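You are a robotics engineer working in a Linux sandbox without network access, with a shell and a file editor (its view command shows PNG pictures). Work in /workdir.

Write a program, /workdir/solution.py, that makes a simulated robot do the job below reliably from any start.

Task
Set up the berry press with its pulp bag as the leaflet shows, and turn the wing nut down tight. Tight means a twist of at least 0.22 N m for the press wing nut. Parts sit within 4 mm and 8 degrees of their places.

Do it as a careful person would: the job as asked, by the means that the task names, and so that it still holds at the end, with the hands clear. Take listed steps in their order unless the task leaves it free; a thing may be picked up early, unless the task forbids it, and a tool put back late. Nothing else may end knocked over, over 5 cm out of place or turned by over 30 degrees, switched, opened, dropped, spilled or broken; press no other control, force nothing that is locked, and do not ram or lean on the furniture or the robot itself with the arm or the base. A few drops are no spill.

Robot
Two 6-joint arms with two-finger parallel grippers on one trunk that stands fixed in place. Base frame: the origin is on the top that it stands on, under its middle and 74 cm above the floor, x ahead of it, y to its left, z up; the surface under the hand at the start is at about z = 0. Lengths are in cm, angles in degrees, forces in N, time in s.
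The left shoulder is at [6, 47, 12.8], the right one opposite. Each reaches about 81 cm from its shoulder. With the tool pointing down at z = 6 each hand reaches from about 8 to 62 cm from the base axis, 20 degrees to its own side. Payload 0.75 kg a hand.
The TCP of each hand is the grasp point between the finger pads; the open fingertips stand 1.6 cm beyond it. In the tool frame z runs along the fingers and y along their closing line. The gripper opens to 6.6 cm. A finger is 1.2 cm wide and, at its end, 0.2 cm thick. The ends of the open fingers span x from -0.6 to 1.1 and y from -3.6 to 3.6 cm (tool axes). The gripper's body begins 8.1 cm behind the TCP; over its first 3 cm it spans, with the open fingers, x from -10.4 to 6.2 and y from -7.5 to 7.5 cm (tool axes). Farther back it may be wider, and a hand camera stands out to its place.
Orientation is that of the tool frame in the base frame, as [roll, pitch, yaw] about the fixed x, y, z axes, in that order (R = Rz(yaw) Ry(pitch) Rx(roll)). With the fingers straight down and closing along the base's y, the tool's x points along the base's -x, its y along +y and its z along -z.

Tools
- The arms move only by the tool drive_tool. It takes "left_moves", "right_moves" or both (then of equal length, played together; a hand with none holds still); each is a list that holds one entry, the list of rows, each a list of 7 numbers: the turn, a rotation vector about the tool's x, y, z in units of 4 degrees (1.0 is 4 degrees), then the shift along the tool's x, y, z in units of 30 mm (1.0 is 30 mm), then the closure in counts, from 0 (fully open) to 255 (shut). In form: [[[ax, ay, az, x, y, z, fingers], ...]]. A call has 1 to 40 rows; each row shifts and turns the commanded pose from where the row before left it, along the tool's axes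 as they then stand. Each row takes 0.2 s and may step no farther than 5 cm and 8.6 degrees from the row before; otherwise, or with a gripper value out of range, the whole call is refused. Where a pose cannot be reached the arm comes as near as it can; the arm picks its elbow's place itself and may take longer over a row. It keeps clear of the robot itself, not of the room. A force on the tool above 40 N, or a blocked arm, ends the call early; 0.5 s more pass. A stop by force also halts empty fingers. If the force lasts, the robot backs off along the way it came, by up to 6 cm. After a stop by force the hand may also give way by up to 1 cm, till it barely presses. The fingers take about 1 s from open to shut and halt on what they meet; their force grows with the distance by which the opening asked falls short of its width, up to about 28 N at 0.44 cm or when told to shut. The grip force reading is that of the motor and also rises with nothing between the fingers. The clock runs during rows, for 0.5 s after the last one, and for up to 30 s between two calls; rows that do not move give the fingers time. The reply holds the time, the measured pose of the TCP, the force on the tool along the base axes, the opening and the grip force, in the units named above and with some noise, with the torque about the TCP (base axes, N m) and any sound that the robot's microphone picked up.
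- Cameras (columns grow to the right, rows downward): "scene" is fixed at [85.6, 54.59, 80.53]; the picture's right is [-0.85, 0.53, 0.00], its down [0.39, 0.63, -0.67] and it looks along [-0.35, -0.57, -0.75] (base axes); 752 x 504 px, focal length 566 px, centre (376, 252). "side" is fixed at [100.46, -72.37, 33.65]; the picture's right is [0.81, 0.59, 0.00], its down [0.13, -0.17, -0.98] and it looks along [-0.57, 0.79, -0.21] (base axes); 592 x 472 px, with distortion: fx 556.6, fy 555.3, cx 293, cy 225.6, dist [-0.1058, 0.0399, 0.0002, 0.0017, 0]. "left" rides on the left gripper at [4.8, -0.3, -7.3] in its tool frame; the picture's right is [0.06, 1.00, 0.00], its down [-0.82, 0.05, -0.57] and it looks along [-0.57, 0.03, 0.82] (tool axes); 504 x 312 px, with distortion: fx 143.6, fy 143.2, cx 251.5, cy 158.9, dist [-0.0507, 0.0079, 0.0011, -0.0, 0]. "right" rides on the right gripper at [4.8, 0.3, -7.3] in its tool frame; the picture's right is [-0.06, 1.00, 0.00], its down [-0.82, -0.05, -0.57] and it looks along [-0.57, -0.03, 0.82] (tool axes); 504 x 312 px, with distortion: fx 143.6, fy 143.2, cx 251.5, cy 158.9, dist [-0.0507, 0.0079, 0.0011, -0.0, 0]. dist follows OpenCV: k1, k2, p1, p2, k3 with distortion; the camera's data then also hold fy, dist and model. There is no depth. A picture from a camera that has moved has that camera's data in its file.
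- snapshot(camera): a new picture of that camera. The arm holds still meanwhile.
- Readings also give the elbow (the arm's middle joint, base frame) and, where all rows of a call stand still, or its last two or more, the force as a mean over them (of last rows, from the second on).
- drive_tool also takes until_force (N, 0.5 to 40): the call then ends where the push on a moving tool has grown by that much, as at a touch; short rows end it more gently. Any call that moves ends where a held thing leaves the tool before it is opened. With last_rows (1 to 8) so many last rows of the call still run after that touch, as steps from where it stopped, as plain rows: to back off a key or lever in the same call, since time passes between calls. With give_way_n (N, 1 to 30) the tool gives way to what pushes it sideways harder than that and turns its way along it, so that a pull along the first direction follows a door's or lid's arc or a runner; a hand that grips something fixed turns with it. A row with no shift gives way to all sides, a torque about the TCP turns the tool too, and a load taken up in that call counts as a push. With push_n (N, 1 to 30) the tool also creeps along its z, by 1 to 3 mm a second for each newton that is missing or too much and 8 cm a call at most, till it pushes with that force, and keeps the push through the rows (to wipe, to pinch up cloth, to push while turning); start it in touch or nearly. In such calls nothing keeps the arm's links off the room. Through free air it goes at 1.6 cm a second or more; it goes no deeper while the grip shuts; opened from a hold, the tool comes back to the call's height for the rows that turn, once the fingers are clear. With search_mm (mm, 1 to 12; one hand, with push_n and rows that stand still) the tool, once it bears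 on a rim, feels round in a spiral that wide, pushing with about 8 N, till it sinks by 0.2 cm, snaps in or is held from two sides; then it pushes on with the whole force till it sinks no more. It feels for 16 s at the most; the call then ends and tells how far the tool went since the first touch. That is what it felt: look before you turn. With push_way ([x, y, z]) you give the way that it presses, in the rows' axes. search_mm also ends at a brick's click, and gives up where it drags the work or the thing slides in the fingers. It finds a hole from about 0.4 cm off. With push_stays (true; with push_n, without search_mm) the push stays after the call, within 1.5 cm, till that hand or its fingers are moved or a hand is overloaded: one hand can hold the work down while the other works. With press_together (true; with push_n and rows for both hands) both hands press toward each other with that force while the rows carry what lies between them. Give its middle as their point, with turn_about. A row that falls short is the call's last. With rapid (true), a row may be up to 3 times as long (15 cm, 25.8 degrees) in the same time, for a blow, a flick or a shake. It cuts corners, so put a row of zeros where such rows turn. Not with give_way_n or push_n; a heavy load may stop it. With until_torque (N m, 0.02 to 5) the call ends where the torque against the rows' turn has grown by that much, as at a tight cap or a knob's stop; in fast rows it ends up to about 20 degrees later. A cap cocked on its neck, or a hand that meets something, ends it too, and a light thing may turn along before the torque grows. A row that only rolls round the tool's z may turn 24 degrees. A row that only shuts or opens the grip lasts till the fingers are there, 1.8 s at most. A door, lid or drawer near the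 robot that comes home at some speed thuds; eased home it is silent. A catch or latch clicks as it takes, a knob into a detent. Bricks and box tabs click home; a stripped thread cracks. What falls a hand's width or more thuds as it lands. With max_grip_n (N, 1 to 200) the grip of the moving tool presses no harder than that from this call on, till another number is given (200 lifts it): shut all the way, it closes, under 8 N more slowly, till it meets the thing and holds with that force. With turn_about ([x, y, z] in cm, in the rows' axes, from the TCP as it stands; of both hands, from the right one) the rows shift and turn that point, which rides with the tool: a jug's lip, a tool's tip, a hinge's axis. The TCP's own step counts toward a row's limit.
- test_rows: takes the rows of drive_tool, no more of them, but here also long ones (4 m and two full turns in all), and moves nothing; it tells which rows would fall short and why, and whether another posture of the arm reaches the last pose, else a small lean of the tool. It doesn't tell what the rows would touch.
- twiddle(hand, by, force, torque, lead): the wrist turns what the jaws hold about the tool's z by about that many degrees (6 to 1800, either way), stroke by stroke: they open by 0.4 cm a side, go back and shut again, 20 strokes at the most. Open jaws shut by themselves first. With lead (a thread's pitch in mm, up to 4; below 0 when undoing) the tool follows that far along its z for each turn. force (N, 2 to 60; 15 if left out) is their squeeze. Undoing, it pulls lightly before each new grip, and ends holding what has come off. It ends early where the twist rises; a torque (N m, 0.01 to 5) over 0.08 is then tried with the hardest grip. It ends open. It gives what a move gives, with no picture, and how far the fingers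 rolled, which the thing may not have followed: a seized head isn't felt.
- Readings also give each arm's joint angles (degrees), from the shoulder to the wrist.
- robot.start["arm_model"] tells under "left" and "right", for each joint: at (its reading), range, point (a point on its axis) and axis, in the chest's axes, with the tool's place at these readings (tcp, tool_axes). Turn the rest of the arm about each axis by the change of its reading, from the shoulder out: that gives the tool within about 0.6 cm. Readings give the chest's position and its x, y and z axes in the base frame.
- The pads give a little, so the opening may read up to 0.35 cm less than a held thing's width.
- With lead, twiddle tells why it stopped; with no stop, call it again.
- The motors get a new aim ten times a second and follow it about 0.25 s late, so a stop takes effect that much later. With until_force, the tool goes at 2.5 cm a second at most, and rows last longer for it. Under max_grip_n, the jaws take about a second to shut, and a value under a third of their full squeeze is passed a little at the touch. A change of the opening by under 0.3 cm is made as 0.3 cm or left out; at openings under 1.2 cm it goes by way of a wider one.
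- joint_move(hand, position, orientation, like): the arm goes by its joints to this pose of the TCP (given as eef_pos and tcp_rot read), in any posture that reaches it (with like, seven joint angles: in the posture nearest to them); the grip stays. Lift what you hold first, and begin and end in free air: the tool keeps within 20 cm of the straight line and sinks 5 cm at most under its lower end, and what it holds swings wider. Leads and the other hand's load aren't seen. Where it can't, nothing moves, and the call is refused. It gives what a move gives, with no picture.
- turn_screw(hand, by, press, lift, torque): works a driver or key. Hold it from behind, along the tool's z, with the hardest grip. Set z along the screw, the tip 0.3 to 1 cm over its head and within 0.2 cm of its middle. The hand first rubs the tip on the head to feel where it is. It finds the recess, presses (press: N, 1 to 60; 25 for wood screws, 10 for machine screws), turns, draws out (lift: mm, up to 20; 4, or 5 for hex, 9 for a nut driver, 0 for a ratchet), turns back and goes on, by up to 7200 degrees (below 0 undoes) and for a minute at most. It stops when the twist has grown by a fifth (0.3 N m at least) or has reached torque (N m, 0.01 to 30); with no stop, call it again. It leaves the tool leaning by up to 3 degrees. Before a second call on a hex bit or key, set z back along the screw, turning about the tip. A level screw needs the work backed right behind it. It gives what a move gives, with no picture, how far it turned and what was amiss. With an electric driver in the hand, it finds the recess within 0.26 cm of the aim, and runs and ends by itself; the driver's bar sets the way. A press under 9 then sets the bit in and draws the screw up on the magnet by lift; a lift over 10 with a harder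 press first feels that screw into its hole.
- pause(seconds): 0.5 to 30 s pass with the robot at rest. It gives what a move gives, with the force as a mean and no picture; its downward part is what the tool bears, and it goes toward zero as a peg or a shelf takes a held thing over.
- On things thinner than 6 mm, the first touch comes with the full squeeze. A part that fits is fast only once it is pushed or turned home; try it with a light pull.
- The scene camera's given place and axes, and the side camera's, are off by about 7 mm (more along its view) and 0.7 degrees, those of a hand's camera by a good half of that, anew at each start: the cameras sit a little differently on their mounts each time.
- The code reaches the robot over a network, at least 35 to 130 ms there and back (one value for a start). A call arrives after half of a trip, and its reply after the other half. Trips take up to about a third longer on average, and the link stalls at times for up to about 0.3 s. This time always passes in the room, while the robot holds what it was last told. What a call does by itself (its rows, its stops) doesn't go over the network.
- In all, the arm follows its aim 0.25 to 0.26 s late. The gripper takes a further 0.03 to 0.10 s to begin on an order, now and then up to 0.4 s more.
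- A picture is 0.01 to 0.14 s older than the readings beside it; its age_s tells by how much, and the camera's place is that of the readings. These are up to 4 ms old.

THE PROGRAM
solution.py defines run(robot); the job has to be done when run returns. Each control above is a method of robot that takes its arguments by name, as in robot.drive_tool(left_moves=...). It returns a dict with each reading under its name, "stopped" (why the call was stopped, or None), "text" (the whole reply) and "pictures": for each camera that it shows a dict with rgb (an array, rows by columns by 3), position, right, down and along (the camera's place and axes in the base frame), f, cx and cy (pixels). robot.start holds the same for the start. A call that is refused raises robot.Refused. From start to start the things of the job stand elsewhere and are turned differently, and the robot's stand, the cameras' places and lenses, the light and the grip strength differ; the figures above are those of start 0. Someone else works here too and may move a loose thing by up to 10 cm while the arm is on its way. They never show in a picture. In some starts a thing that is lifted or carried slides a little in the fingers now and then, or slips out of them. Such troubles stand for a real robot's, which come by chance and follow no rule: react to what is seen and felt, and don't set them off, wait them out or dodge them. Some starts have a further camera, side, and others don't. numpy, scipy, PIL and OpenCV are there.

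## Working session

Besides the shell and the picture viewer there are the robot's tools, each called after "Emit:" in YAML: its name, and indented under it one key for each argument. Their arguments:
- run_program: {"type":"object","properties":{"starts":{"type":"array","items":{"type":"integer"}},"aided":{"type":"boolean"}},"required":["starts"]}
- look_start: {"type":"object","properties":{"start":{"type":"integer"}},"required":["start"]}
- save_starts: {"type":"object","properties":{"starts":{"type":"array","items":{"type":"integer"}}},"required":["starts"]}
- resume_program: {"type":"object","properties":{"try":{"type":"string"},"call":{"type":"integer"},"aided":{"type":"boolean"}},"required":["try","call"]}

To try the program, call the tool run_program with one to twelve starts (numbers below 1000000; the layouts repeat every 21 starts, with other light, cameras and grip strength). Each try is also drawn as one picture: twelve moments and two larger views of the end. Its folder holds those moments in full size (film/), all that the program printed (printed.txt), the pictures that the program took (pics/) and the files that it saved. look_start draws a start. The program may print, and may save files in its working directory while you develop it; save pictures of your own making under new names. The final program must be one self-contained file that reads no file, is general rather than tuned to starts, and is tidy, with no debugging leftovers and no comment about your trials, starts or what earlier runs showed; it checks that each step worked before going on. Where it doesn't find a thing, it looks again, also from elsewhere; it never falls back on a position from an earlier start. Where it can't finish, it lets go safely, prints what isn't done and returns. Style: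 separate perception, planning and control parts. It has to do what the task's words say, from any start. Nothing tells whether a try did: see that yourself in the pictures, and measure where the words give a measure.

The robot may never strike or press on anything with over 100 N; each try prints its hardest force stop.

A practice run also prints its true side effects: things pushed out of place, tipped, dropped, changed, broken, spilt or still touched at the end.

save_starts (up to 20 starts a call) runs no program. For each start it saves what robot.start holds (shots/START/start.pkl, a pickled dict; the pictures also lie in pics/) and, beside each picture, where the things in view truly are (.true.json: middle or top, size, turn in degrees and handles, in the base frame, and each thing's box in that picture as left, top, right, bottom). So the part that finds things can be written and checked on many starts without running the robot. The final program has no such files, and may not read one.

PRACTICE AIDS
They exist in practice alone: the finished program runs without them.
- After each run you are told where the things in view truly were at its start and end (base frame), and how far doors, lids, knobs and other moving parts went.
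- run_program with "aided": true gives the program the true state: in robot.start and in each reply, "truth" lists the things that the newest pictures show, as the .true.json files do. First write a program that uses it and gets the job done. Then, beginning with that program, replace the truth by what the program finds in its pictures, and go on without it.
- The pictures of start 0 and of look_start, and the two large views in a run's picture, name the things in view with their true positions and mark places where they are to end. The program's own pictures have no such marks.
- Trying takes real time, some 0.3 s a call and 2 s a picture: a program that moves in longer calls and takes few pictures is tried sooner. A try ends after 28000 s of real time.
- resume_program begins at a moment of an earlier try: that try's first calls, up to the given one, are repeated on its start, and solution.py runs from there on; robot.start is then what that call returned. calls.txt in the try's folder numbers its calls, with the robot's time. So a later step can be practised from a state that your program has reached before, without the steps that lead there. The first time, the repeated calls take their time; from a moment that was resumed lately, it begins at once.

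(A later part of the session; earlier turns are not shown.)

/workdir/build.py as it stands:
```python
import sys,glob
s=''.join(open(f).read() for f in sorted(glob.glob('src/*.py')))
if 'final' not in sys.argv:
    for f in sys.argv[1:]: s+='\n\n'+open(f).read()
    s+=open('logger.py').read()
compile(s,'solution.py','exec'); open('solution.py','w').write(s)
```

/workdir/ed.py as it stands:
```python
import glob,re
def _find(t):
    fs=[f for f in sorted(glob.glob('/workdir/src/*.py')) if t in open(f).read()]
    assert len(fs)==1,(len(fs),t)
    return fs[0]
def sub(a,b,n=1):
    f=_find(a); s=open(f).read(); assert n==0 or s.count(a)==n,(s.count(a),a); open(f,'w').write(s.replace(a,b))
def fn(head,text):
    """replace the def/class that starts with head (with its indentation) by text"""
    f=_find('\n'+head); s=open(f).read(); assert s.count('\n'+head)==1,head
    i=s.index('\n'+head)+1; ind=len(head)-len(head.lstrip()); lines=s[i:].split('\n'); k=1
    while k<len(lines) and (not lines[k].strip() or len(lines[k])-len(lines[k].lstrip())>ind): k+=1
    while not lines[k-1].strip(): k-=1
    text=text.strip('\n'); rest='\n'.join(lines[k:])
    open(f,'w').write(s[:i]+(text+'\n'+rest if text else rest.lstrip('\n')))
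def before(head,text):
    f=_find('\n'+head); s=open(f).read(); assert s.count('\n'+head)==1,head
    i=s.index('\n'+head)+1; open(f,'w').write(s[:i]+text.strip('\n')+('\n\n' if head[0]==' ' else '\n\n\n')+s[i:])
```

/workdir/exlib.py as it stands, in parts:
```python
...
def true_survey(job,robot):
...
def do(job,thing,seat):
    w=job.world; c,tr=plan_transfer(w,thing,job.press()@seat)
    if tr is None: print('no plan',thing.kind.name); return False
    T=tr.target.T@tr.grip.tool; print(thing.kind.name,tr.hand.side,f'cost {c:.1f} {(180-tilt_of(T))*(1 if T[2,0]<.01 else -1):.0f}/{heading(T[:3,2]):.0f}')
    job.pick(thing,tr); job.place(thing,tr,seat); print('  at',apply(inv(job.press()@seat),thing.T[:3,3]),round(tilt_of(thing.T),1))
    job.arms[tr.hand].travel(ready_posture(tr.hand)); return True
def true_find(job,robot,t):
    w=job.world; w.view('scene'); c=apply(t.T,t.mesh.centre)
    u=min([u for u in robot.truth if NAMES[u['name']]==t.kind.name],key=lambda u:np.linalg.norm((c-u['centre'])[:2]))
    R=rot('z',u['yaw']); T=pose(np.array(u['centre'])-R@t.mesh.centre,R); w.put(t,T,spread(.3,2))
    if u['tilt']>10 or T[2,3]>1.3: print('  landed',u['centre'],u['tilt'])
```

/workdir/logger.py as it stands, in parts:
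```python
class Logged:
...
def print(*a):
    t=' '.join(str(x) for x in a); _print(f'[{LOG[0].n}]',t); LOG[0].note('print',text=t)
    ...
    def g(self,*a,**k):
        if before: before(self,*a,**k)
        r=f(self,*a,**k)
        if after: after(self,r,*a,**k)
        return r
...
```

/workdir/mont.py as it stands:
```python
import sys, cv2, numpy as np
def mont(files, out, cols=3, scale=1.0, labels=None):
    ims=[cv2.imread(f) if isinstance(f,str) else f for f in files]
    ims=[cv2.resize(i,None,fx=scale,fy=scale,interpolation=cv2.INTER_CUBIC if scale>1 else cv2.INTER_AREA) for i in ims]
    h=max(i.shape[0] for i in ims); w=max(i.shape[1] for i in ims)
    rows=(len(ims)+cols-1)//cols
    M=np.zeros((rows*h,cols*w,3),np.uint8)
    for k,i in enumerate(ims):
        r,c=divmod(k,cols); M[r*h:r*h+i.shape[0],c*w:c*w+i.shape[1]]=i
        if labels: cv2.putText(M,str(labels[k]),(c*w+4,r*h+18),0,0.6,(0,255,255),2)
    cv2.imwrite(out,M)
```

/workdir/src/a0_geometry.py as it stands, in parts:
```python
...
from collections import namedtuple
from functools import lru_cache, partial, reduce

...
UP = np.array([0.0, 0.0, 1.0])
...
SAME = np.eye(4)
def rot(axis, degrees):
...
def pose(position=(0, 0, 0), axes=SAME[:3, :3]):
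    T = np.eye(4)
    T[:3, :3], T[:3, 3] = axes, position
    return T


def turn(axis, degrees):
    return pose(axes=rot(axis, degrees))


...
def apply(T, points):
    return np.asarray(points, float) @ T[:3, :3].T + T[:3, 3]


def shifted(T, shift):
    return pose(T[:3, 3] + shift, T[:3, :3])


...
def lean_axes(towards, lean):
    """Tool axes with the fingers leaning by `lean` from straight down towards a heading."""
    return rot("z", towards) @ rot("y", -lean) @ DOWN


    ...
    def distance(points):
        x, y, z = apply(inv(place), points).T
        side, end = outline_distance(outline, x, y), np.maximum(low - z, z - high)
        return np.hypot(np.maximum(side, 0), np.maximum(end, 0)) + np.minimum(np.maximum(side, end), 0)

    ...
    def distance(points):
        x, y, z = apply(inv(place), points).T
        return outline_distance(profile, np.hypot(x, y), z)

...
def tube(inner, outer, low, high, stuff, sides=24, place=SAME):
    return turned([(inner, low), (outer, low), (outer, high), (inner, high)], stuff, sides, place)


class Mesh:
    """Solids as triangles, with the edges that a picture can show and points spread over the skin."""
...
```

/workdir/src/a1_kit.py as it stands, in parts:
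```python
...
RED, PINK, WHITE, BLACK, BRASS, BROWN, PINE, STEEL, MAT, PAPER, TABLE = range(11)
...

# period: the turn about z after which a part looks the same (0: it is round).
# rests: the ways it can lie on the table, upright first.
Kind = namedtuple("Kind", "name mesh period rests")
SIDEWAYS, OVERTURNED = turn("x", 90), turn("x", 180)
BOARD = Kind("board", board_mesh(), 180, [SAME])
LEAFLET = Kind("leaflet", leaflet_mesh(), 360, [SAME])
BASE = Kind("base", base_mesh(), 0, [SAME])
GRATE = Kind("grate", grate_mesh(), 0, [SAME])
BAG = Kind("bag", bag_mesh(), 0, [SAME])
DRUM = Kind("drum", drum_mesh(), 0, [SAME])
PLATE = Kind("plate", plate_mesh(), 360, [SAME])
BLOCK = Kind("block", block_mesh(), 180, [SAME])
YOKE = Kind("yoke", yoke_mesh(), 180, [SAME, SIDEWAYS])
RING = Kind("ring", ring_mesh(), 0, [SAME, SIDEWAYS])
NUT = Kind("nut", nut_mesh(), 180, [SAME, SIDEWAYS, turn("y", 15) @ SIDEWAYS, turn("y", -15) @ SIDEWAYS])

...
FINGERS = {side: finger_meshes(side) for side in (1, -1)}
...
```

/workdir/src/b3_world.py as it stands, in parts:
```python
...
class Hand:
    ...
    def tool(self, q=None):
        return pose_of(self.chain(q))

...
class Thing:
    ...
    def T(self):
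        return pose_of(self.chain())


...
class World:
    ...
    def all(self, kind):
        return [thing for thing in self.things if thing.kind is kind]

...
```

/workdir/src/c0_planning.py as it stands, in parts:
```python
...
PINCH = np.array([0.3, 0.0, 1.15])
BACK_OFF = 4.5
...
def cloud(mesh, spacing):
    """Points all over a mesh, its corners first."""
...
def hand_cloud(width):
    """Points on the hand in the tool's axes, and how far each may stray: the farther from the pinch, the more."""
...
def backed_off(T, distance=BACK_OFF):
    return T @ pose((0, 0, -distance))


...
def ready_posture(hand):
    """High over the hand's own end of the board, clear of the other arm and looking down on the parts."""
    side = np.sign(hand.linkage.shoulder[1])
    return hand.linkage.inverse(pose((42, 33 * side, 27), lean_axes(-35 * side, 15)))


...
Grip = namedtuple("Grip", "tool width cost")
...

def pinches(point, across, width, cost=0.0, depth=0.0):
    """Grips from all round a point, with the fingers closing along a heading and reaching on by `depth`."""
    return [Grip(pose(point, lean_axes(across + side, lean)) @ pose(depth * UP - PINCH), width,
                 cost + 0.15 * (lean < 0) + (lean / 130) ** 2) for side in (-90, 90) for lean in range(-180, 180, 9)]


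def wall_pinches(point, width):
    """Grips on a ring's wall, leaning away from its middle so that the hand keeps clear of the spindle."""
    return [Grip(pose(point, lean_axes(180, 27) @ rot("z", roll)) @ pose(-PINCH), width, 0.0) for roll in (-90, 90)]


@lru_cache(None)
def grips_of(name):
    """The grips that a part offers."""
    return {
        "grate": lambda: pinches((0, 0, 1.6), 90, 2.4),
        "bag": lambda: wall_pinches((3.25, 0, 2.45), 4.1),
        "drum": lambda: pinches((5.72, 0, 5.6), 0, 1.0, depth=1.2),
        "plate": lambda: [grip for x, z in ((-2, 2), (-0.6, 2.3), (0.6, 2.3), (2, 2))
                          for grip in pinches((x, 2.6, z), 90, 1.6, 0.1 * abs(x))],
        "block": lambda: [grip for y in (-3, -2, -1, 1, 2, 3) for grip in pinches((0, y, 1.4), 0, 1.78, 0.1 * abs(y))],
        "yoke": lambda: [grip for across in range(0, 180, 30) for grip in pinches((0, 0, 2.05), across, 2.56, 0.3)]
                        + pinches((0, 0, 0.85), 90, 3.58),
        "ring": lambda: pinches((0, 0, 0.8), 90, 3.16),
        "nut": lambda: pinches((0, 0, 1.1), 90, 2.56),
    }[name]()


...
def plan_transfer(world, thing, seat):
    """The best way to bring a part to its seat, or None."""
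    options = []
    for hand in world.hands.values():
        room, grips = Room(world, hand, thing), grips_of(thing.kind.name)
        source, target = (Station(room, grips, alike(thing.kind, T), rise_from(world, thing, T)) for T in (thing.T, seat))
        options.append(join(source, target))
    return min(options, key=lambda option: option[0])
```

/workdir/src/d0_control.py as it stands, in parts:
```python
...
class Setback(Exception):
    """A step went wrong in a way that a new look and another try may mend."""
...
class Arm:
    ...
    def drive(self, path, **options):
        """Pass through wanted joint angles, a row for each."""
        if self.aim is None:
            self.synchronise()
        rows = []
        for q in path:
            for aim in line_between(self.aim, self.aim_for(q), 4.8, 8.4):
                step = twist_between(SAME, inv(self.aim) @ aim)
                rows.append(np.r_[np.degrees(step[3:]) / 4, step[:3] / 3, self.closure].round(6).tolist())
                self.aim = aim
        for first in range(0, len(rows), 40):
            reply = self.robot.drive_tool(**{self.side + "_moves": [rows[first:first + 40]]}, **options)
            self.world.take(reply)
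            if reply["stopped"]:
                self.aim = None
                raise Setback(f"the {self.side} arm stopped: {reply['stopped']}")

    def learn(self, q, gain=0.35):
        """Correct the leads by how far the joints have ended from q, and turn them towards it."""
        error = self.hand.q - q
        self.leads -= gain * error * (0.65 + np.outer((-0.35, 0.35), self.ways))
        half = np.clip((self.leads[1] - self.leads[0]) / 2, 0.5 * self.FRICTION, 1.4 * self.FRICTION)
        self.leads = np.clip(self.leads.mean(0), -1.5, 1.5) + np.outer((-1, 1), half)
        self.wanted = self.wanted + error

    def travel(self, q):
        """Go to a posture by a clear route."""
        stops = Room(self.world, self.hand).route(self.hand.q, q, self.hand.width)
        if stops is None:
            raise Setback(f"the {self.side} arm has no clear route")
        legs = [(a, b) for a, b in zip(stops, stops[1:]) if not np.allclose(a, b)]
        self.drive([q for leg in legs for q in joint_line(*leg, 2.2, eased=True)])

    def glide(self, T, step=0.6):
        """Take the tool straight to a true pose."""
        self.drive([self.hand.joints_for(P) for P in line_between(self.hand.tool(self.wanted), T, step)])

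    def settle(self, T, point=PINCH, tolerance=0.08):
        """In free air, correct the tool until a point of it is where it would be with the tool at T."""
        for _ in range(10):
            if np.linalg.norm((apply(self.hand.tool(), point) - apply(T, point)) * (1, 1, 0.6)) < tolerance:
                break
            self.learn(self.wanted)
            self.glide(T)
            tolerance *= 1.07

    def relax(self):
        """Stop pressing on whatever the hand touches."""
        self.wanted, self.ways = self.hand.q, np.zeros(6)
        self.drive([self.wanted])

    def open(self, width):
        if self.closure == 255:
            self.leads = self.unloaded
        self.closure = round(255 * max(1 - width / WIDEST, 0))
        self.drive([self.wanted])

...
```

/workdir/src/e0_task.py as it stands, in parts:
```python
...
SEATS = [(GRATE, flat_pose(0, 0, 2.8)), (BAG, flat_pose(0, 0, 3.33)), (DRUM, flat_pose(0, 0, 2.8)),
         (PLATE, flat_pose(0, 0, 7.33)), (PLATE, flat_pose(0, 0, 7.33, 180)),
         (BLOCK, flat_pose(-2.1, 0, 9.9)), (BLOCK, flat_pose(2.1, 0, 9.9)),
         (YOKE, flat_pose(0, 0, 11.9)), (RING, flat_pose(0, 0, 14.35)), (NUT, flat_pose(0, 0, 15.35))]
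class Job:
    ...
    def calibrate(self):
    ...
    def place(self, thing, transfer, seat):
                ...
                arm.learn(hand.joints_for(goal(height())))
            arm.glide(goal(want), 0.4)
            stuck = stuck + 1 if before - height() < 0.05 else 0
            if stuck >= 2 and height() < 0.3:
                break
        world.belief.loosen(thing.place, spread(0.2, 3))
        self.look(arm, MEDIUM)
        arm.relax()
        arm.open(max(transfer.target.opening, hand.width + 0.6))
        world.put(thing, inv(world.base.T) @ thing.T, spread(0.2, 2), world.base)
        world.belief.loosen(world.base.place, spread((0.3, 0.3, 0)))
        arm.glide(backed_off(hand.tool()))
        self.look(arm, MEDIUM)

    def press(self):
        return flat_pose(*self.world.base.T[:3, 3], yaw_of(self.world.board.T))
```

Emit:
run_program:
  starts: [2,13,3]
  aided: true

```text
start 2: the program ran to its end; ended at 437 s after 363 calls; force stops 0; side effects: none; picture: runs/018_start2/film.png
truly, at the start (base frame, cm): berry press base middle [39.8, -0.5, 9.3], turned 84.0 degrees; drain grate middle [51.9, -13.4, 2.2], turned 84.0 degrees; berry pulp bag middle [48.4, -35.5, 2.9], turned -170.0 degrees; slatted press drum middle [34.0, -21.0, 4.4], turned 84.0 degrees; half-round press plate middle [34.6, 17.2, 2.5], turned 84.0 degrees; press block middle [40.7, 25.8, 1.9], turned 86.0 degrees; half-round press plate middle [45.2, 34.6, 2.3], turned -102.0 degrees; press block middle [58.0, 20.3, 1.9], turned 90.0 degrees; press yoke middle [46.8, 17.0, 2.2], turned -101.0 degrees; thrust ring middle [58.7, -1.0, 1.4], turned -81.0 degrees; press wing nut middle [56.2, 33.7, 1.8], turned -76.0 degrees; leaflet middle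 [18.0, 2.0, 14.2], turned 84.0 degrees; project board middle [34.3, 0.1, 0.5], turned 84.0 degrees
truly, at the end (base frame, cm): berry press base middle [39.8, -0.5, 9.3], turned 84.0 degrees; drain grate middle [51.9, -13.4, 2.2], turned 84.0 degrees; berry pulp bag middle [48.2, -35.4, 2.9], turned -169.0 degrees; slatted press drum middle [34.0, -20.9, 4.4], turned 80.0 degrees; half-round press plate middle [34.6, 17.2, 2.5], turned 84.0 degrees; press block middle [40.7, 25.8, 1.9], turned 86.0 degrees; half-round press plate middle [45.2, 34.6, 2.3], turned -102.0 degrees; press block middle [58.0, 20.3, 1.9], turned 90.0 degrees; press yoke middle [46.8, 17.0, 2.2], turned -101.0 degrees; thrust ring middle [58.7, -1.0, 1.4], turned -81.0 degrees; press wing nut middle [56.2, 33.7, 1.8], turned -76.0 degrees; leaflet middle [18.1, 2.0, 14.2], turned 84.0 degrees; project board middle [34.3, 0.1, 0.5], turned 84.0 degrees
[45] drum 0 45 -> 0.72 0.72 [ 7.6 85.4]
[76] drum 1.2 36 -> 0.86 0.82 [ 8.3 91. ]
[104] drum 0 45 -> 0.77 0.77 [ 7.  77.8]
[133] drum 1.2 36 -> 0.91 0.91 [ 7.8 85.1]
[159] bag 27 0 9 lost 2  in row 13 (right hand): the held thing left the t
[188] bag 27 0 200 -> 0.0 0.0 [ 2.6 38.6]
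[216] bag 24 0 9 -> 4.51 4.51 [ 1.4 25.8]
[220]   landed [48.5, -36.2, 2.8] 11
[244] bag 24 0 200 -> 3.96 3.96 [ 2.6 46.8]
[248]   landed [48.6, -35.8, 2.9] 13
[277] bag 15 25 9 -> 3.67 3.65 [ 4.8 89. ]
[299] bag 15 25 200 lost 1  in row 10 (right hand): the held thing left the t
[328] bag 5 36 9 -> 3.7 3.7 [  5.7 118.7]
[356] bag 5 36 200 -> 3.77 3.77 [  5.3 107.2]

start 13: the program ran to its end; ended at 443 s after 370 calls; force stops 0; side effects: none; picture: runs/018_start13/film.png
truly, at the start (base frame, cm): berry press base middle [39.2, -1.1, 9.3], turned 87.0 degrees; drain grate middle [52.1, -13.2, 2.2], turned 87.0 degrees; berry pulp bag middle [50.3, -31.0, 2.9], turned 98.0 degrees; slatted press drum middle [34.7, -21.9, 4.4], turned 87.0 degrees; half-round press plate middle [32.9, 16.3, 2.5], turned 87.0 degrees; press block middle [38.4, 25.2, 1.9], turned 89.0 degrees; half-round press plate middle [43.1, 15.8, 2.5], turned -93.0 degrees; press block middle [38.7, 30.2, 1.9], turned 85.0 degrees; press yoke middle [54.9, 11.5, 2.2], turned 137.0 degrees; thrust ring middle [60.2, 0.2, 1.4], turned -43.0 degrees; press wing nut middle [59.3, 30.7, 2.3], turned -107.0 degrees; leaflet middle [17.3, 0.0, 14.2], turned 87.0 degrees; project board middle [33.7, -0.8, 0.5], turned 87.0 degrees
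truly, at the end (base frame, cm): berry press base middle [39.2, -1.1, 9.3], turned 87.0 degrees; drain grate middle [52.1, -13.2, 2.2], turned 87.0 degrees; berry pulp bag middle [50.1, -31.8, 2.9], turned 85.0 degrees; slatted press drum middle [35.0, -21.5, 4.4], turned 81.0 degrees; half-round press plate middle [32.9, 16.3, 2.5], turned 87.0 degrees; press block middle [38.4, 25.2, 1.9], turned 89.0 degrees; half-round press plate middle [43.1, 15.8, 2.5], turned -93.0 degrees; press block middle [38.7, 30.2, 1.9], turned 85.0 degrees; press yoke middle [54.9, 11.5, 2.2], turned 137.0 degrees; thrust ring middle [60.2, 0.2, 1.4], turned -43.0 degrees; press wing nut middle [59.3, 30.7, 2.3], turned -107.0 degrees; project board middle [33.7, -0.8, 0.5], turned 87.0 degrees; leaflet middle [17.3, 0.0, 14.2], turned 87.0 degrees
[45] drum 0 45 -> 0.88 0.88 [ 7.4 83.9]
[73] drum 1.2 36 -> 0.85 0.85 [ 8.4 92.4]
[107] drum 0 45 -> 0.88 0.88 [ 7.3 81.7]
[137] drum 1.2 36 -> 0.82 0.78 [ 7.7 81.5]
[165] bag 27 0 9 -> 0.0 0.0 [  7.2 152.2]
[197] bag 27 0 200 -> 4.01 3.98 [  7.2 155.7]
[225] bag 24 0 9 -> 4.45 4.45 [  7.  156.9]
[253] bag 24 0 200 -> 4.42 4.39 [  7.  155.2]
[281] bag 15 25 9 -> 3.98 3.94 [  6.8 150.4]
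[309] bag 15 25 200 -> 3.91 3.91 [  6.8 150.7]
[333] bag 5 36 9 lost 1  in row 1 (right hand): the held thing left the to
[363] bag 5 36 200 -> 3.77 3.77 [  6.2 149.4]

start 3: the program ran to its end; ended at 497 s after 376 calls; force stops 0; side effects: none; picture: runs/018_start3/film.png
truly, at the start (base frame, cm): berry press base middle [40.7, 0.8, 9.3], turned 93.0 degrees; drain grate middle [54.9, -10.0, 2.2], turned 93.0 degrees; berry pulp bag middle [60.0, -25.3, 2.9], turned 92.0 degrees; slatted press drum middle [40.6, -25.4, 4.4], turned 153.0 degrees; half-round press plate middle [32.7, 17.3, 2.5], turned 93.0 degrees; press block middle [37.3, 26.8, 1.9], turned 95.0 degrees; half-round press plate middle [42.9, 17.9, 2.5], turned -87.0 degrees; press block middle [26.1, 29.7, 1.9], turned 19.0 degrees; press yoke middle [54.0, 20.7, 2.2], turned -6.0 degrees; thrust ring middle [62.8, -0.2, 1.0], turned -90.0 degrees; press wing nut middle [58.9, 27.4, 2.3], turned 161.0 degrees; leaflet middle [18.9, -0.5, 14.2], turned 93.0 degrees; project board middle [35.2, 0.5, 0.5], turned 93.0 degrees
truly, at the end (base frame, cm): berry press base middle [40.7, 0.8, 9.3], turned 93.0 degrees; drain grate middle [54.9, -10.0, 2.2], turned 93.0 degrees; berry pulp bag middle [60.0, -24.9, 2.9], turned 78.0 degrees; slatted press drum middle [40.7, -25.1, 4.4], turned 157.0 degrees; half-round press plate middle [32.7, 17.3, 2.5], turned 93.0 degrees; press block middle [37.3, 26.8, 1.9], turned 95.0 degrees; half-round press plate middle [42.9, 17.9, 2.5], turned -87.0 degrees; press block middle [26.1, 29.7, 1.9], turned 19.0 degrees; press yoke middle [54.0, 20.8, 2.2], turned -6.0 degrees; thrust ring middle [62.8, -0.2, 1.0], turned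 -90.0 degrees; press wing nut middle [59.0, 27.4, 2.3], turned 161.0 degrees; project board middle [35.2, 0.5, 0.5], turned 93.0 degrees; leaflet middle [18.9, -0.5, 14.2], turned 93.0 degrees
[46] drum 0 45 -> 0.73 0.72 [ 11.2 154.6]
[69] drum 1.2 36 lost 1  in row 1 (right hand): the held thing left the to
[101] drum 0 45 -> 0.77 0.77 [ 11.1 154.4]
[129] drum 1.2 36 -> 0.84 0.83 [ 11.  151.6]
[159] bag 27 0 9 -> 4.32 4.31 [  7.5 159.8]
[192] bag 27 0 200 -> 4.12 4.12 [  7.4 162.6]
[221] bag 24 0 9 -> 4.45 4.29 [  7.1 166.5]
[251] bag 24 0 200 -> 4.33 4.31 [  7.1 165.4]
[279] bag 15 25 9 -> 3.97 3.96 [  6.5 139.2]
[308] bag 15 25 200 -> 3.93 3.86 [  6.5 138.6]
[341] bag 5 36 9 -> 3.84 3.84 [  6.2 143.8]
[369] bag 5 36 200 -> 3.78 3.77 [  6.2 142.6]
```

```bash
cd /workdir && export OMP_NUM_THREADS=1 OPENBLAS_NUM_THREADS=1 && cat > /tmp/t.py <<'EOF'
import sys; sys.path.insert(0,'/workdir')
from dev import *
BOX=Mesh(tube(1.55,4.85,0,4,PINK))
for rl in (0,8,16):
 for tl in (25,35,45):
  for y,z in ((.3,2.5),(.6,2.5),(.4,3.0)):
    G=pose((3.2,y,z),rot('y',rl)@lean_axes(90,tl))@pose(-PINCH)
    c=[]
    for side in (1,-1):
        P0=cloud(FINGERS[side][0],.15)
        for h in np.arange(2.6,1,-.02):
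            P=apply(G,P0+[0,side*h,0]); d=BOX.distance(P); d[P[:,0]<0]=1
            if d.min()<0: break
        c.append((h,P[d.argmin()]))
    wd=c[0][0]+c[1][0]; G=G@pose((0,(c[0][0]-c[1][0])/2,0)); T=pose((0,0,3.35))@G
    out=f'{rl} {tl} {y} {z} p {apply(G,PINCH)} w {wd:.2f} {np.round(c[0][1],1)} {np.round(c[1][1],1)}'
    for w in (wd,wd+.6):
        pts,needs=hand_cloud(round(w,1)); P=apply(T,pts); g=BASE.mesh.distance(P); k=g.argmin()
        out+=f' | rod {g[k]:.2f} {pts[k][2]:.0f}'
    print(out)
EOF
python /tmp/t.py
```

```text
0 25 0.3 2.5 p [3.  0.3 2.5] w 3.72 [ 0.9 -1.3  4. ] [4.8 0.  1.9] | rod -0.26 -1 | rod -0.28 1
0 25 0.6 2.5 p [2.87 0.6  2.5 ] w 3.94 [0.9 1.3 2.3] [4.8 0.3 1.9] | rod -0.27 0 | rod -0.28 1
0 25 0.4 3.0 p [2.99 0.4  3.  ] w 3.74 [1.1 1.1 2.8] [4.8 0.1 2.4] | rod -0.26 -0 | rod -0.28 -0
0 35 0.3 2.5 p [2.73 0.3  2.5 ] w 4.26 [ 0.3 -1.8  3.8] [4.8 0.1 1.8] | rod -0.27 -1 | rod -0.27 2
0 35 0.6 2.5 p [2.72 0.6  2.5 ] w 4.24 [ 0.1 -1.6  3.9] [4.8 0.4 1.8] | rod -0.28 1 | rod -0.27 1
0 35 0.4 3.0 p [2.98 0.4  3.  ] w 3.76 [1.1 1.1 2.9] [4.8 0.2 2.3] | rod -0.26 -1 | rod -0.28 -1
0 45 0.3 2.5 p [2.73 0.3  2.5 ] w 4.26 [ 0.1 -2.1  3.5] [4.8 0.3 1.8] | rod -0.27 -0 | rod -0.28 1
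0 45 0.6 2.5 p [2.71 0.6  2.5 ] w 4.22 [ 0.1 -2.   3.6] [4.8 0.6 1.8] | rod -0.28 1 | rod -0.28 -1
0 45 0.4 3.0 p [2.72 0.4  3.  ] w 4.24 [ 0.1 -1.8  3.9] [4.8 0.4 2.3] | rod -0.26 -1 | rod -0.27 -1
8 25 0.3 2.5 p [3.05 0.3  2.52] w 3.82 [ 1.1 -1.1  3.9] [4.8 0.  1.6] | rod -0.28 -2 | rod -0.27 -0
8 25 0.6 2.5 p [2.93 0.6  2.54] w 4.06 [0.9 1.3 2.6] [4.8 0.3 1.6] | rod -0.25 0 | rod -0.28 -6
8 25 0.4 3.0 p [3.05 0.4  3.02] w 3.82 [1.2 1.1 3.1] [4.8 0.1 2.1] | rod -0.28 -1 | rod -0.27 -5
8 35 0.3 2.5 p [2.81 0.3  2.55] w 4.30 [ 0.6 -1.4  3.9] [4.8 0.1 1.6] | rod -0.24 -1 | rod -0.28 1
8 35 0.6 2.5 p [2.9  0.6  2.54] w 4.08 [0.9 1.3 2.7] [4.8 0.4 1.6] | rod -0.27 -2 | rod -0.28 1
8 35 0.4 3.0 p [3.03 0.4  3.02] w 3.86 [1.1 1.1 3.2] [4.8 0.2 2.1] | rod -0.27 -2 | rod -0.28 -3
8 45 0.3 2.5 p [2.78 0.3  2.56] w 4.36 [ 0.2 -1.9  3.8] [4.8 0.3 1.6] | rod -0.28 1 | rod -0.28 -0
8 45 0.6 2.5 p [2.77 0.6  2.56] w 4.34 [ 0.4 -1.7  3.8] [4.8 0.6 1.6] | rod -0.27 -1 | rod -0.27 0
8 45 0.4 3.0 p [2.88 0.4  3.04] w 4.16 [ 0.7 -1.4  4. ] [4.8 0.4 2.1] | rod -0.28 -1 | rod -0.26 -1
16 25 0.3 2.5 p [3.08 0.3  2.53] w 4.04 [1.3 0.9 3.9] [4.8 0.  1.4] | rod -0.28 -3 | rod -0.28 -4
16 25 0.6 2.5 p [2.95 0.6  2.57] w 4.32 [1.  1.2 4. ] [4.8 0.3 1.4] | rod -0.28 -3 | rod -0.27 1
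16 25 0.4 3.0 p [3.08 0.4  3.04] w 4.06 [1.2 1.  3.9] [4.8 0.1 1.9] | rod -0.28 -6 | rod -0.28 -3
16 35 0.3 2.5 p [3.01 0.3  2.56] w 4.24 [ 1.  -1.3  4. ] [4.8 0.1 1.3] | rod -0.26 -2 | rod -0.26 -1
16 35 0.6 2.5 p [2.96 0.6  2.57] w 4.30 [0.9 1.3 3.1] [4.8 0.4 1.3] | rod -0.28 -3 | rod -0.28 1
16 35 0.4 3.0 p [3.08 0.4  3.04] w 4.06 [1.1 1.1 3.5] [4.8 0.2 1.8] | rod -0.22 -3 | rod -0.28 -1
16 45 0.3 2.5 p [2.87 0.3  2.59] w 4.52 [ 0.6 -1.5  3.9] [4.8 0.3 1.3] | rod -0.27 0 | rod -0.26 1
16 45 0.6 2.5 p [2.93 0.6  2.58] w 4.32 [0.9 1.3 3.2] [4.8 0.6 1.3] | rod -0.27 -1 | rod -0.27 -1
16 45 0.4 3.0 p [3.06 0.4  3.04] w 4.10 [1.1 1.1 3.6] [4.8 0.4 1.8] | rod -0.02 -1 | rod -0.27 -1
```

```bash
cd /workdir && export OMP_NUM_THREADS=1 OPENBLAS_NUM_THREADS=1 && cat > /tmp/e.py <<'EOF'
import sys; sys.path.insert(0,'/workdir')
from ed import *
sub('wall_pinches((3.25, 0, 2.45), 4.1)','wall_pinches((3.15, 0, 1.95), 3.6)')
sub('lean_axes(180, 27)','lean_axes(180, 25)')
sub('arm.open(max(transfer.target.opening, hand.width + 0.6))','arm.open(max(transfer.target.opening, hand.width + 0.5))')
sub('arm.glide(backed_off(hand.tool()))\n        self.look','arm.glide(shifted(backed_off(hand.tool(), BACK_OFF / 2), BACK_OFF / 2 * UP))\n        self.look')
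sub('''                raise Setback(f"the {self.side} arm stopped: {reply['stopped']}")''','''                raise Setback(f"the {self.side} arm stopped: {reply['stopped']}")
            if self.closure == 255 and self.hand.width < 0.25:
                raise Setback(f"the {self.side} hand is empty")''')
EOF
python /tmp/e.py
cat > ex6.py <<'EOF'
FORCE={'bag':12}
def assemble(job,robot,seats):
    w=job.world; done=[]
    for kind,seat in seats:
        c=[t for t in w.all(kind) if t not in done]
        t=min(c,key=lambda t:plan_transfer(w,t,job.press()@seat)[0]) if len(c)>1 else c[0]; done.append(t)
        for k in range(3):
            try:
                if not do(job,t,seat): return
                break
            except Setback as e:
                print(str(e)[:85])
                for arm in job.arms.values():
                    if np.abs(arm.hand.q-ready_posture(arm.hand)).max()>3: arm.open(4.5); t.known=False; t.holder=None; arm.travel(ready_posture(arm.hand))
                t.place.T=job.press(); true_find(job,robot,t)
def run(robot):
    job=Job(robot); job.calibrate(); true_survey(job,robot); assemble(job,robot,SEATS[:9])
EOF
python t6.py "[2]"; python build.py exlib.py ex6.py
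```

```text
2 16s gra 0.6r 54/108 | bag 2.2r 25/48 | dru 2.1r 72/102 | pla 2.2l 45/-96 | pla 1.9l 45/-96 | blo 1.8l -27/-6 | blo 1.3l 9/-6 | yok 0.7l 27/-66 | rin 0.5r 45/96 | nut 0.4l 27/-66 | 
```

Emit:
run_program:
  starts: [2,13]
  aided: true

```text
start 2: the program ran to its end; ended at 247 s after 227 calls; force stops 3, the hardest at 40 N; side effects: none; picture: runs/019_start2/film.png
truly, at the start (base frame, cm): berry press base middle [39.8, -0.5, 9.3], turned 84.0 degrees; drain grate middle [51.9, -13.4, 2.2], turned 84.0 degrees; berry pulp bag middle [48.4, -35.5, 2.9], turned -170.0 degrees; slatted press drum middle [34.0, -21.0, 4.4], turned 84.0 degrees; half-round press plate middle [34.6, 17.2, 2.5], turned 84.0 degrees; press block middle [40.7, 25.8, 1.9], turned 86.0 degrees; half-round press plate middle [45.2, 34.6, 2.3], turned -102.0 degrees; press block middle [58.0, 20.3, 1.9], turned 90.0 degrees; press yoke middle [46.8, 17.0, 2.2], turned -101.0 degrees; thrust ring middle [58.7, -1.0, 1.4], turned -81.0 degrees; press wing nut middle [56.2, 33.7, 1.8], turned -76.0 degrees; leaflet middle [18.0, 2.0, 14.2], turned 84.0 degrees; project board middle [34.3, 0.1, 0.5], turned 84.0 degrees
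truly, at the end (base frame, cm): berry press base middle [39.9, -0.2, 9.3], turned 82.0 degrees; drain grate middle [39.8, -0.3, 5.0], turned 92.0 degrees; berry pulp bag middle [39.5, -0.4, 6.3], turned 104.0 degrees; slatted press drum middle [33.3, -20.9, 4.4], turned 99.0 degrees; half-round press plate middle [34.6, 17.3, 2.5], turned 84.0 degrees; press block middle [40.7, 25.8, 1.9], turned 86.0 degrees; half-round press plate middle [45.3, 34.6, 2.3], turned -102.0 degrees; press block middle [58.0, 20.4, 1.9], turned 90.0 degrees; press yoke middle [46.8, 17.0, 2.2], turned -101.0 degrees; thrust ring middle [58.7, -1.0, 1.4], turned -81.0 degrees; press wing nut middle [56.2, 33.7, 1.8], turned -76.0 degrees; project board middle [34.3, 0.2, 0.5], turned 84.0 degrees; leaflet middle [18.1, 2.0, 14.2], turned 84.0 degrees
[23] grate right cost 0.6 54/108
[99]   at [ 0.02 -0.1   0.02] 0.5
[100] bag right cost 2.2 25/60
[181]   at [-0.13  0.36  0.08] 0.8
[182] drum right cost 2.0 63/102
[202] the right arm stopped: stopped in row 3 (right hand): the force on the tool passed it
[206] drum right cost 2.0 63/102
[225] the right arm stopped: stopped in row 4 (right hand): the force on the tool passed it
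[227] CRASH Setback('the right arm stopped: stopped in row 1 (right hand): the force on the tool passed its limit at 40 N (the readings are from after the stop); the commanded pose is now the measured one') ['run:1525', 'run:1480', 'assemble:1477', 'open:1340', 'drive:1298']

start 13: the program ran to its end; ended at 262 s after 211 calls; force stops 3, the hardest at 41 N; side effects: press drum is still touched; picture: runs/019_start13/film.png
truly, at the start (base frame, cm): berry press base middle [39.2, -1.1, 9.3], turned 87.0 degrees; drain grate middle [52.1, -13.2, 2.2], turned 87.0 degrees; berry pulp bag middle [50.3, -31.0, 2.9], turned 98.0 degrees; slatted press drum middle [34.7, -21.9, 4.4], turned 87.0 degrees; half-round press plate middle [32.9, 16.3, 2.5], turned 87.0 degrees; press block middle [38.4, 25.2, 1.9], turned 89.0 degrees; half-round press plate middle [43.1, 15.8, 2.5], turned -93.0 degrees; press block middle [38.7, 30.2, 1.9], turned 85.0 degrees; press yoke middle [54.9, 11.5, 2.2], turned 137.0 degrees; thrust ring middle [60.2, 0.2, 1.4], turned -43.0 degrees; press wing nut middle [59.3, 30.7, 2.3], turned -107.0 degrees; leaflet middle [17.3, 0.0, 14.2], turned 87.0 degrees; project board middle [33.7, -0.8, 0.5], turned 87.0 degrees
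truly, at the end (base frame, cm): berry press base middle [39.3, -0.9, 9.3], turned 87.0 degrees; drain grate middle [39.3, -0.9, 5.0], turned 89.0 degrees; berry pulp bag middle [39.2, -1.1, 6.3], turned 15.0 degrees; slatted press drum middle [31.1, -24.9, 4.4], turned 89.0 degrees; half-round press plate middle [32.9, 16.3, 2.5], turned 87.0 degrees; press block middle [38.4, 25.2, 1.9], turned 89.0 degrees; half-round press plate middle [43.1, 15.8, 2.5], turned -93.0 degrees; press block middle [38.7, 30.2, 1.9], turned 85.0 degrees; press yoke middle [54.9, 11.5, 2.2], turned 137.0 degrees; thrust ring middle [60.2, 0.2, 1.4], turned -43.0 degrees; press wing nut middle [59.3, 30.8, 2.3], turned -107.0 degrees; project board middle [33.7, -0.8, 0.5], turned 87.0 degrees; leaflet middle [17.3, 0.0, 14.2], turned 87.0 degrees
[23] grate right cost 0.7 45/111
[34] the right arm stopped: stopped in row 6 (right hand): the held thing left the tool; t
[38] grate right cost 0.7 45/112
[99]   at [ 0.03 -0.07  0.07] 0.4
[100] bag right cost 2.2 25/51
[174]   at [-0.19  0.05  0.15] 0.5
[175] drum right cost 2.5 72/105
[186] the right hand is empty
[189] drum right cost 2.5 72/105
[198] the right arm stopped: stopped in row 4 (right hand): the force on the tool passed it
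[202] drum right cost 2.5 72/105
[209] the right arm stopped: stopped in row 4 (right hand): the force on the tool passed it
[211] CRASH Setback('the right arm stopped: stopped in row 1 (right hand): the force on the tool passed its limit at 40 N (the readings are from after the stop); the commanded pose is now the measured one') ['run:1525', 'run:1480', 'assemble:1477', 'open:1340', 'drive:1298']
```

```bash
cd /workdir && export OMP_NUM_THREADS=1 OPENBLAS_NUM_THREADS=1 && python tl.py 019_start2 183 203 | cut -c1-130; python tl.py 019_start2 222 227 | cut -c1-130;  python tl.py 019_start13 176 186 | cut -c1-130; python show.py 019_start2 184:sc,184:si,190:h,199:h 1.3 300
```

```text
183 r [ 41.71 -33.23  26.18] lag [-0.21 -0.02  0.19] F [3 2 0] w 2.81
184 r [ 39.81 -18.59   8.25] lag [-0.16  0.11  0.25] F [-8 -2  4] w 2.83
187 LOOK ['right', 'scene', 'side'] 
188 r [ 38.89 -17.41   8.05] lag [ 0.58 -0.21  1.18] F [ 9 -2  7] w 2.81
189 r [ 38.6  -17.31   7.93] lag [ 0.28 -0.12  1.07] F [-4 -5 16] w 2.81
190 r [ 38.6  -17.31   7.92] lag [ 0.28 -0.12  1.06] F [-2 -6 18] w 2.81
191 r [ 38.61 -17.31   7.9 ] lag [ 0.29 -0.11  1.04] F [-5 -7 22] w 2.83
192 r [ 38.61 -17.3    7.9 ] lag [ 0.3  -0.1   1.04] F [-6 -7 24] w 2.86
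193 r [ 38.61 -17.29   7.9 ] lag [ 0.29 -0.09  1.04] F [-3 -7 27] w 2.86
194 r [ 38.61 -17.28   7.89] lag [ 0.3  -0.08  1.03] F [ -8 -10  28] w 2.88
195 r [ 38.61 -17.28   7.89] lag [ 0.3  -0.08  1.03] F [-3 -9 31] w 2.88
196 r [ 38.6  -17.28   7.89] lag [ 0.29 -0.08  1.03] F [-10 -10  33] w 2.88
197 r [ 38.6  -17.27   7.9 ] lag [ 0.29 -0.07  1.04] F [ 4 -8 33] w 2.9
198 r [ 38.6  -17.27   7.89] lag [ 0.29 -0.07  1.03] F [11 -6 34] w 2.88
199 LOOK ['right'] 
200 r [ 37.69 -16.28   7.32] lag [ 0.69 -0.3   1.36] F [ 9 -7 25] w 2.88
201 r [ 37.69 -16.27   7.32] lag [ 0.7  -0.27  1.37] F [  0 -12  38] w 2.88
202   >> ['stops so far: 1, the hardest at 40 N', 'stopped in row 3 (right hand): the force on the tool passed its limit at 40 N (
202 # the right arm stopped: stopped in row 3 (right hand): the force on the tool passed it
222 r [ 39.8  -17.33   7.55] lag [ 0.64 -0.33  0.67] F [-2 -9 30] w 2.76
223 LOOK ['right'] 
224 r [ 39.13 -17.07   7.52] lag [ 1.25 -1.43  1.35] F [  9 -13  26] w 2.86
225   >> ['stops so far: 2, the hardest at 40 N', 'stopped in row 4 (right hand): the force on the tool passed its limit at 40 N (
225 # the right arm stopped: stopped in row 4 (right hand): the force on the tool passed it
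227   >> ['stops so far: 3, the hardest at 40 N', 'stopped in row 1 (right hand): the force on the tool passed its limit at 40 N (
227 # CRASH Setback('the right arm stopped: stopped in row 1 (right hand): the force on the tool passed its limit at 40 N (the rea
176 r [ 41.96 -32.66  26.  ] lag [-0.15  0.08 -0.05] F [9 3 3] w 2.92
177 r [ 41.29 -20.49   7.25] lag [-0.11  0.13 -0.2 ] F [-5 -1  3] w 2.92
180 LOOK ['right', 'scene', 'side'] 
181 r [ 39.74 -18.61   6.61] lag [-0.19  0.13 -0.09] F [12  4 -4] w 2.92
182 r [ 39.79 -18.57   6.65] lag [-0.14  0.18 -0.05] F [ 5  2 -4] w 2.92
183 r [ 39.91 -18.63   6.69] lag [-0.02  0.11 -0.  ] F [-2  0 -5] w 2.92
184 LOOK ['right'] 
185 r [ 38.75 -17.31   6.07] lag [ 0.01 -0.06 -0.02] F [11  2 -4] w 2.92
186 # the right hand is empty
```

View /workdir/tmp/a.png

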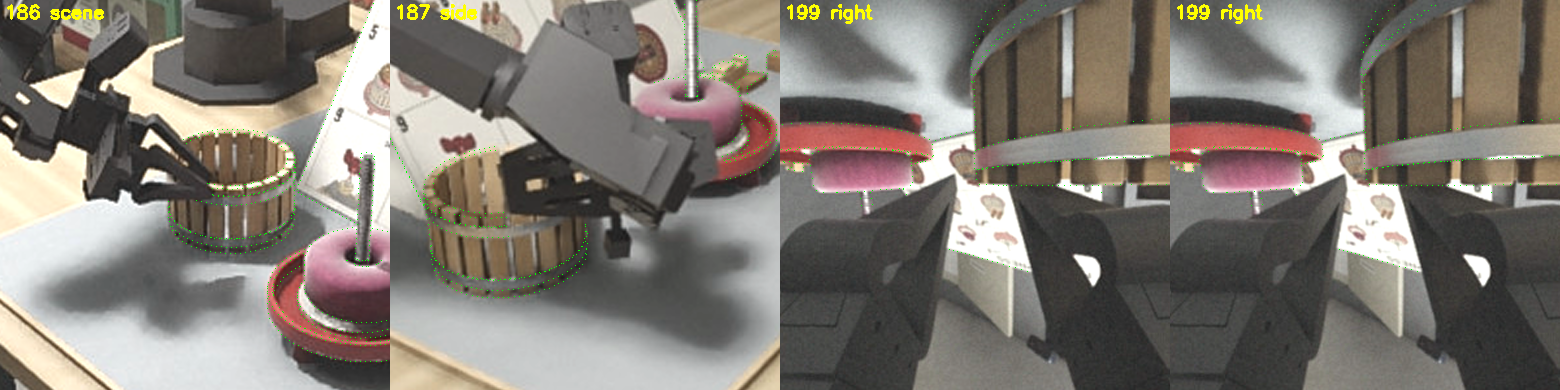

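```bash
cd /workdir && export OMP_NUM_THREADS=1 OPENBLAS_NUM_THREADS=1 && cat > /tmp/e.py <<'EOF'
import sys; sys.path.insert(0,'/workdir')
from ed import *
fn('def pinches(','''
def pinches(mesh, point, across, width, cost=0.0, depth=0.0):
    """Grips from all round a point, with the fingers closing along a heading and reaching on by `depth`."""
    def fits(tool):
        points = hand_cloud(round(width + 0.4, 1))[0]
        return all(mesh.distance(apply(backed_off(tool, back), points)).min() > 0.1 for back in (0, 1.5))

    grips = [Grip(pose(point, lean_axes(across + side, lean)) @ pose(depth * UP - PINCH), width,
                  cost + 0.15 * (lean < 0) + (lean / 130) ** 2) for side in (-90, 90) for lean in range(-180, 180, 9)]
    return [grip for grip in grips if fits(grip.tool)]
''')
fn('def grips_of(','''
def grips_of(kind):
    """The grips that a part offers."""
    at = partial(pinches, kind.mesh)
    return {
        GRATE: lambda: at((0, 0, 1.6), 90, 2.4),
        BAG: lambda: wall_pinches((3.15, 0, 1.95), 3.6),
        DRUM: lambda: at((5.76, 0, 6.1), 0, 1.0, depth=0.7),
        PLATE: lambda: [grip for x, z in ((-2, 2), (-0.6, 2.2), (0.6, 2.2), (2, 2))
                        for grip in at((x, 2.6, z), 90, 1.6, 0.1 * abs(x))],
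        BLOCK: lambda: [grip for y in (-3, -2, -1, 1, 2, 3) for grip in at((0, y, 1.4), 0, 1.78, 0.1 * abs(y))],
        YOKE: lambda: [grip for across in range(0, 180, 30) for grip in at((0, 0, 2.1), across, 2.56, 0.6)]
                      + at((0, 0, 0.85), 90, 3.58),
        RING: lambda: at((0, 0, 0.8), 90, 3.16),
        NUT: lambda: at((0, 0, 1.1), 90, 2.56),
    }[kind]()
''')
sub('grips_of(thing.kind.name)','grips_of(thing.kind)')
import re
s=open('/workdir/src/a1_kit.py').read()
s=s.replace(', [SAME])',', (SAME,))').replace('[SAME, SIDEWAYS]','(SAME, SIDEWAYS)').replace('[SAME, SIDEWAYS, turn("y", 15) @ SIDEWAYS, turn("y", -15) @ SIDEWAYS]','(SAME, SIDEWAYS, turn("y", 15) @ SIDEWAYS, turn("y", -15) @ SIDEWAYS)')
open('/workdir/src/a1_kit.py','w').write(s)
fn('    def settle(','''
    def settle(self, T, point=PINCH, tolerance=0.08):
        """In free air, correct the tool until a point of it is where it would be with the tool at T."""
        leads = self.leads.copy()
        for attempt in range(10):
            miss = np.linalg.norm((apply(self.hand.tool(), point) - apply(T, point)) * (1, 1, 0.6))
            if miss < tolerance * 1.07 ** attempt:
                break
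            if attempt >= 4 and miss > 0.4:
                self.leads = leads
                self.relax()
                raise Setback(f"the {self.side} hand is blocked")
            self.learn(self.wanted)
            self.glide(T)
''')
sub('''                self.aim = None
''','''                self.aim, self.leads = None, np.outer((-1, 1), self.FRICTION)
''')
EOF
python /tmp/e.py; python t6.py "[2]"; python build.py exlib.py ex6.py
```

```text
Traceback (most recent call last):
  File "/workdir/t6.py", line 14, in <module>
    c,tr=plan_transfer(w,t,B@seat)
         ~~~~~~~~~~~~~^^^^^^^^^^^^
  File "/workdir/src/c0_planning.py", line 235, in plan_transfer
    room, grips = Room(world, hand, thing), grips_of(thing.kind)
                                            ~~~~~~~~^^^^^^^^^^^^
TypeError: unhashable type: 'numpy.ndarray'
```

Emit:
run_program:
  starts: [2,13]
  aided: true

```text
start 2: the program ran to its end; ended at 23 s after 23 calls; force stops 0; side effects: none; picture: runs/020_start2/film.png
truly, at the start (base frame, cm): berry press base middle [39.8, -0.5, 9.3], turned 84.0 degrees; drain grate middle [51.9, -13.4, 2.2], turned 84.0 degrees; berry pulp bag middle [48.4, -35.5, 2.9], turned -170.0 degrees; slatted press drum middle [34.0, -21.0, 4.4], turned 84.0 degrees; half-round press plate middle [34.6, 17.2, 2.5], turned 84.0 degrees; press block middle [40.7, 25.8, 1.9], turned 86.0 degrees; half-round press plate middle [45.2, 34.6, 2.3], turned -102.0 degrees; press block middle [58.0, 20.3, 1.9], turned 90.0 degrees; press yoke middle [46.8, 17.0, 2.2], turned -101.0 degrees; thrust ring middle [58.7, -1.0, 1.4], turned -81.0 degrees; press wing nut middle [56.2, 33.7, 1.8], turned -76.0 degrees; leaflet middle [18.0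, 2.0, 14.2], turned 84.0 degrees; project board middle [34.3, 0.1, 0.5], turned 84.0 degrees
truly, at the end (base frame, cm): berry press base middle [39.8, -0.5, 9.3], turned 84.0 degrees; drain grate middle [51.9, -13.4, 2.2], turned 84.0 degrees; berry pulp bag middle [48.4, -35.5, 2.9], turned -170.0 degrees; slatted press drum middle [34.0, -21.0, 4.4], turned 84.0 degrees; half-round press plate middle [34.6, 17.2, 2.5], turned 84.0 degrees; press block middle [40.7, 25.8, 1.9], turned 86.0 degrees; half-round press plate middle [45.2, 34.6, 2.3], turned -102.0 degrees; press block middle [58.0, 20.3, 1.9], turned 90.0 degrees; press yoke middle [46.8, 17.0, 2.2], turned -101.0 degrees; thrust ring middle [58.7, -1.0, 1.4], turned -81.0 degrees; press wing nut middle [56.2, 33.7, 1.8], turned -76.0 degrees; leaflet middle [18.0, 2.0, 14.2], turned 84.0 degrees; project board middle [34.3, 0.1, 0.5], turned 84.0 degrees
[23] CRASH TypeError("unhashable type: 'numpy.ndarray'") ['run:1536', 'run:1491', 'assemble:1483', 'do:1463', 'plan_transfer:1241']

start 13: the program ran to its end; ended at 22 s after 23 calls; force stops 0; side effects: none; picture: runs/020_start13/film.png
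truly, at the start (base frame, cm): berry press base middle [39.2, -1.1, 9.3], turned 87.0 degrees; drain grate middle [52.1, -13.2, 2.2], turned 87.0 degrees; berry pulp bag middle [50.3, -31.0, 2.9], turned 98.0 degrees; slatted press drum middle [34.7, -21.9, 4.4], turned 87.0 degrees; half-round press plate middle [32.9, 16.3, 2.5], turned 87.0 degrees; press block middle [38.4, 25.2, 1.9], turned 89.0 degrees; half-round press plate middle [43.1, 15.8, 2.5], turned -93.0 degrees; press block middle [38.7, 30.2, 1.9], turned 85.0 degrees; press yoke middle [54.9, 11.5, 2.2], turned 137.0 degrees; thrust ring middle [60.2, 0.2, 1.4], turned -43.0 degrees; press wing nut middle [59.3, 30.7, 2.3], turned -107.0 degrees; leaflet middle [17.3, 0.0, 14.2], turned 87.0 degrees; project board middle [33.7, -0.8, 0.5], turned 87.0 degrees
truly, at the end (base frame, cm): berry press base middle [39.2, -1.1, 9.3], turned 87.0 degrees; drain grate middle [52.1, -13.2, 2.2], turned 87.0 degrees; berry pulp bag middle [50.3, -31.0, 2.9], turned 98.0 degrees; slatted press drum middle [34.7, -21.9, 4.4], turned 87.0 degrees; half-round press plate middle [32.9, 16.3, 2.5], turned 87.0 degrees; press block middle [38.4, 25.2, 1.9], turned 89.0 degrees; half-round press plate middle [43.1, 15.8, 2.5], turned -93.0 degrees; press block middle [38.7, 30.2, 1.9], turned 85.0 degrees; press yoke middle [54.9, 11.5, 2.2], turned 137.0 degrees; thrust ring middle [60.2, 0.2, 1.4], turned -43.0 degrees; press wing nut middle [59.3, 30.7, 2.3], turned -107.0 degrees; project board middle [33.7, -0.8, 0.5], turned 87.0 degrees; leaflet middle [17.3, 0.0, 14.2], turned 87.0 degrees
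[23] CRASH TypeError("unhashable type: 'numpy.ndarray'") ['run:1536', 'run:1491', 'assemble:1483', 'do:1463', 'plan_transfer:1241']
```

```bash
cd /workdir && export OMP_NUM_THREADS=1 OPENBLAS_NUM_THREADS=1 && cat > /tmp/e.py <<'EOF'
import sys; sys.path.insert(0,'/workdir')
from ed import *
sub('''# period: the turn about z after which a part looks the same (0: it is round).
# rests: the ways it can lie on the table, upright first.
Kind = namedtuple("Kind", "name mesh period rests")
''','''@dataclass(eq=False)
class Kind:
    name: str
    mesh: Mesh
    period: int    # the turn about z after which it looks the same (0: it is round)
    rests: tuple   # the ways it can lie on the table, upright first


''')
sub('from functools import','from dataclasses import dataclass\nfrom functools import')
EOF
python /tmp/e.py; python t6.py "[2]" && python build.py exlib.py ex6.py
```

```text
2 18s gra 0.6r 54/108 | bag 2.2r 25/48 | dru 0.6r 45/78 | pla 2.4l -36/-96 | pla 1.9l 45/-96 | blo 1.8l -27/-6 | blo 1.3l 9/-6 | yok 0.8l 27/-96 | rin 0.5r 45/96 | nut 0.4l 27/-66 | 
```

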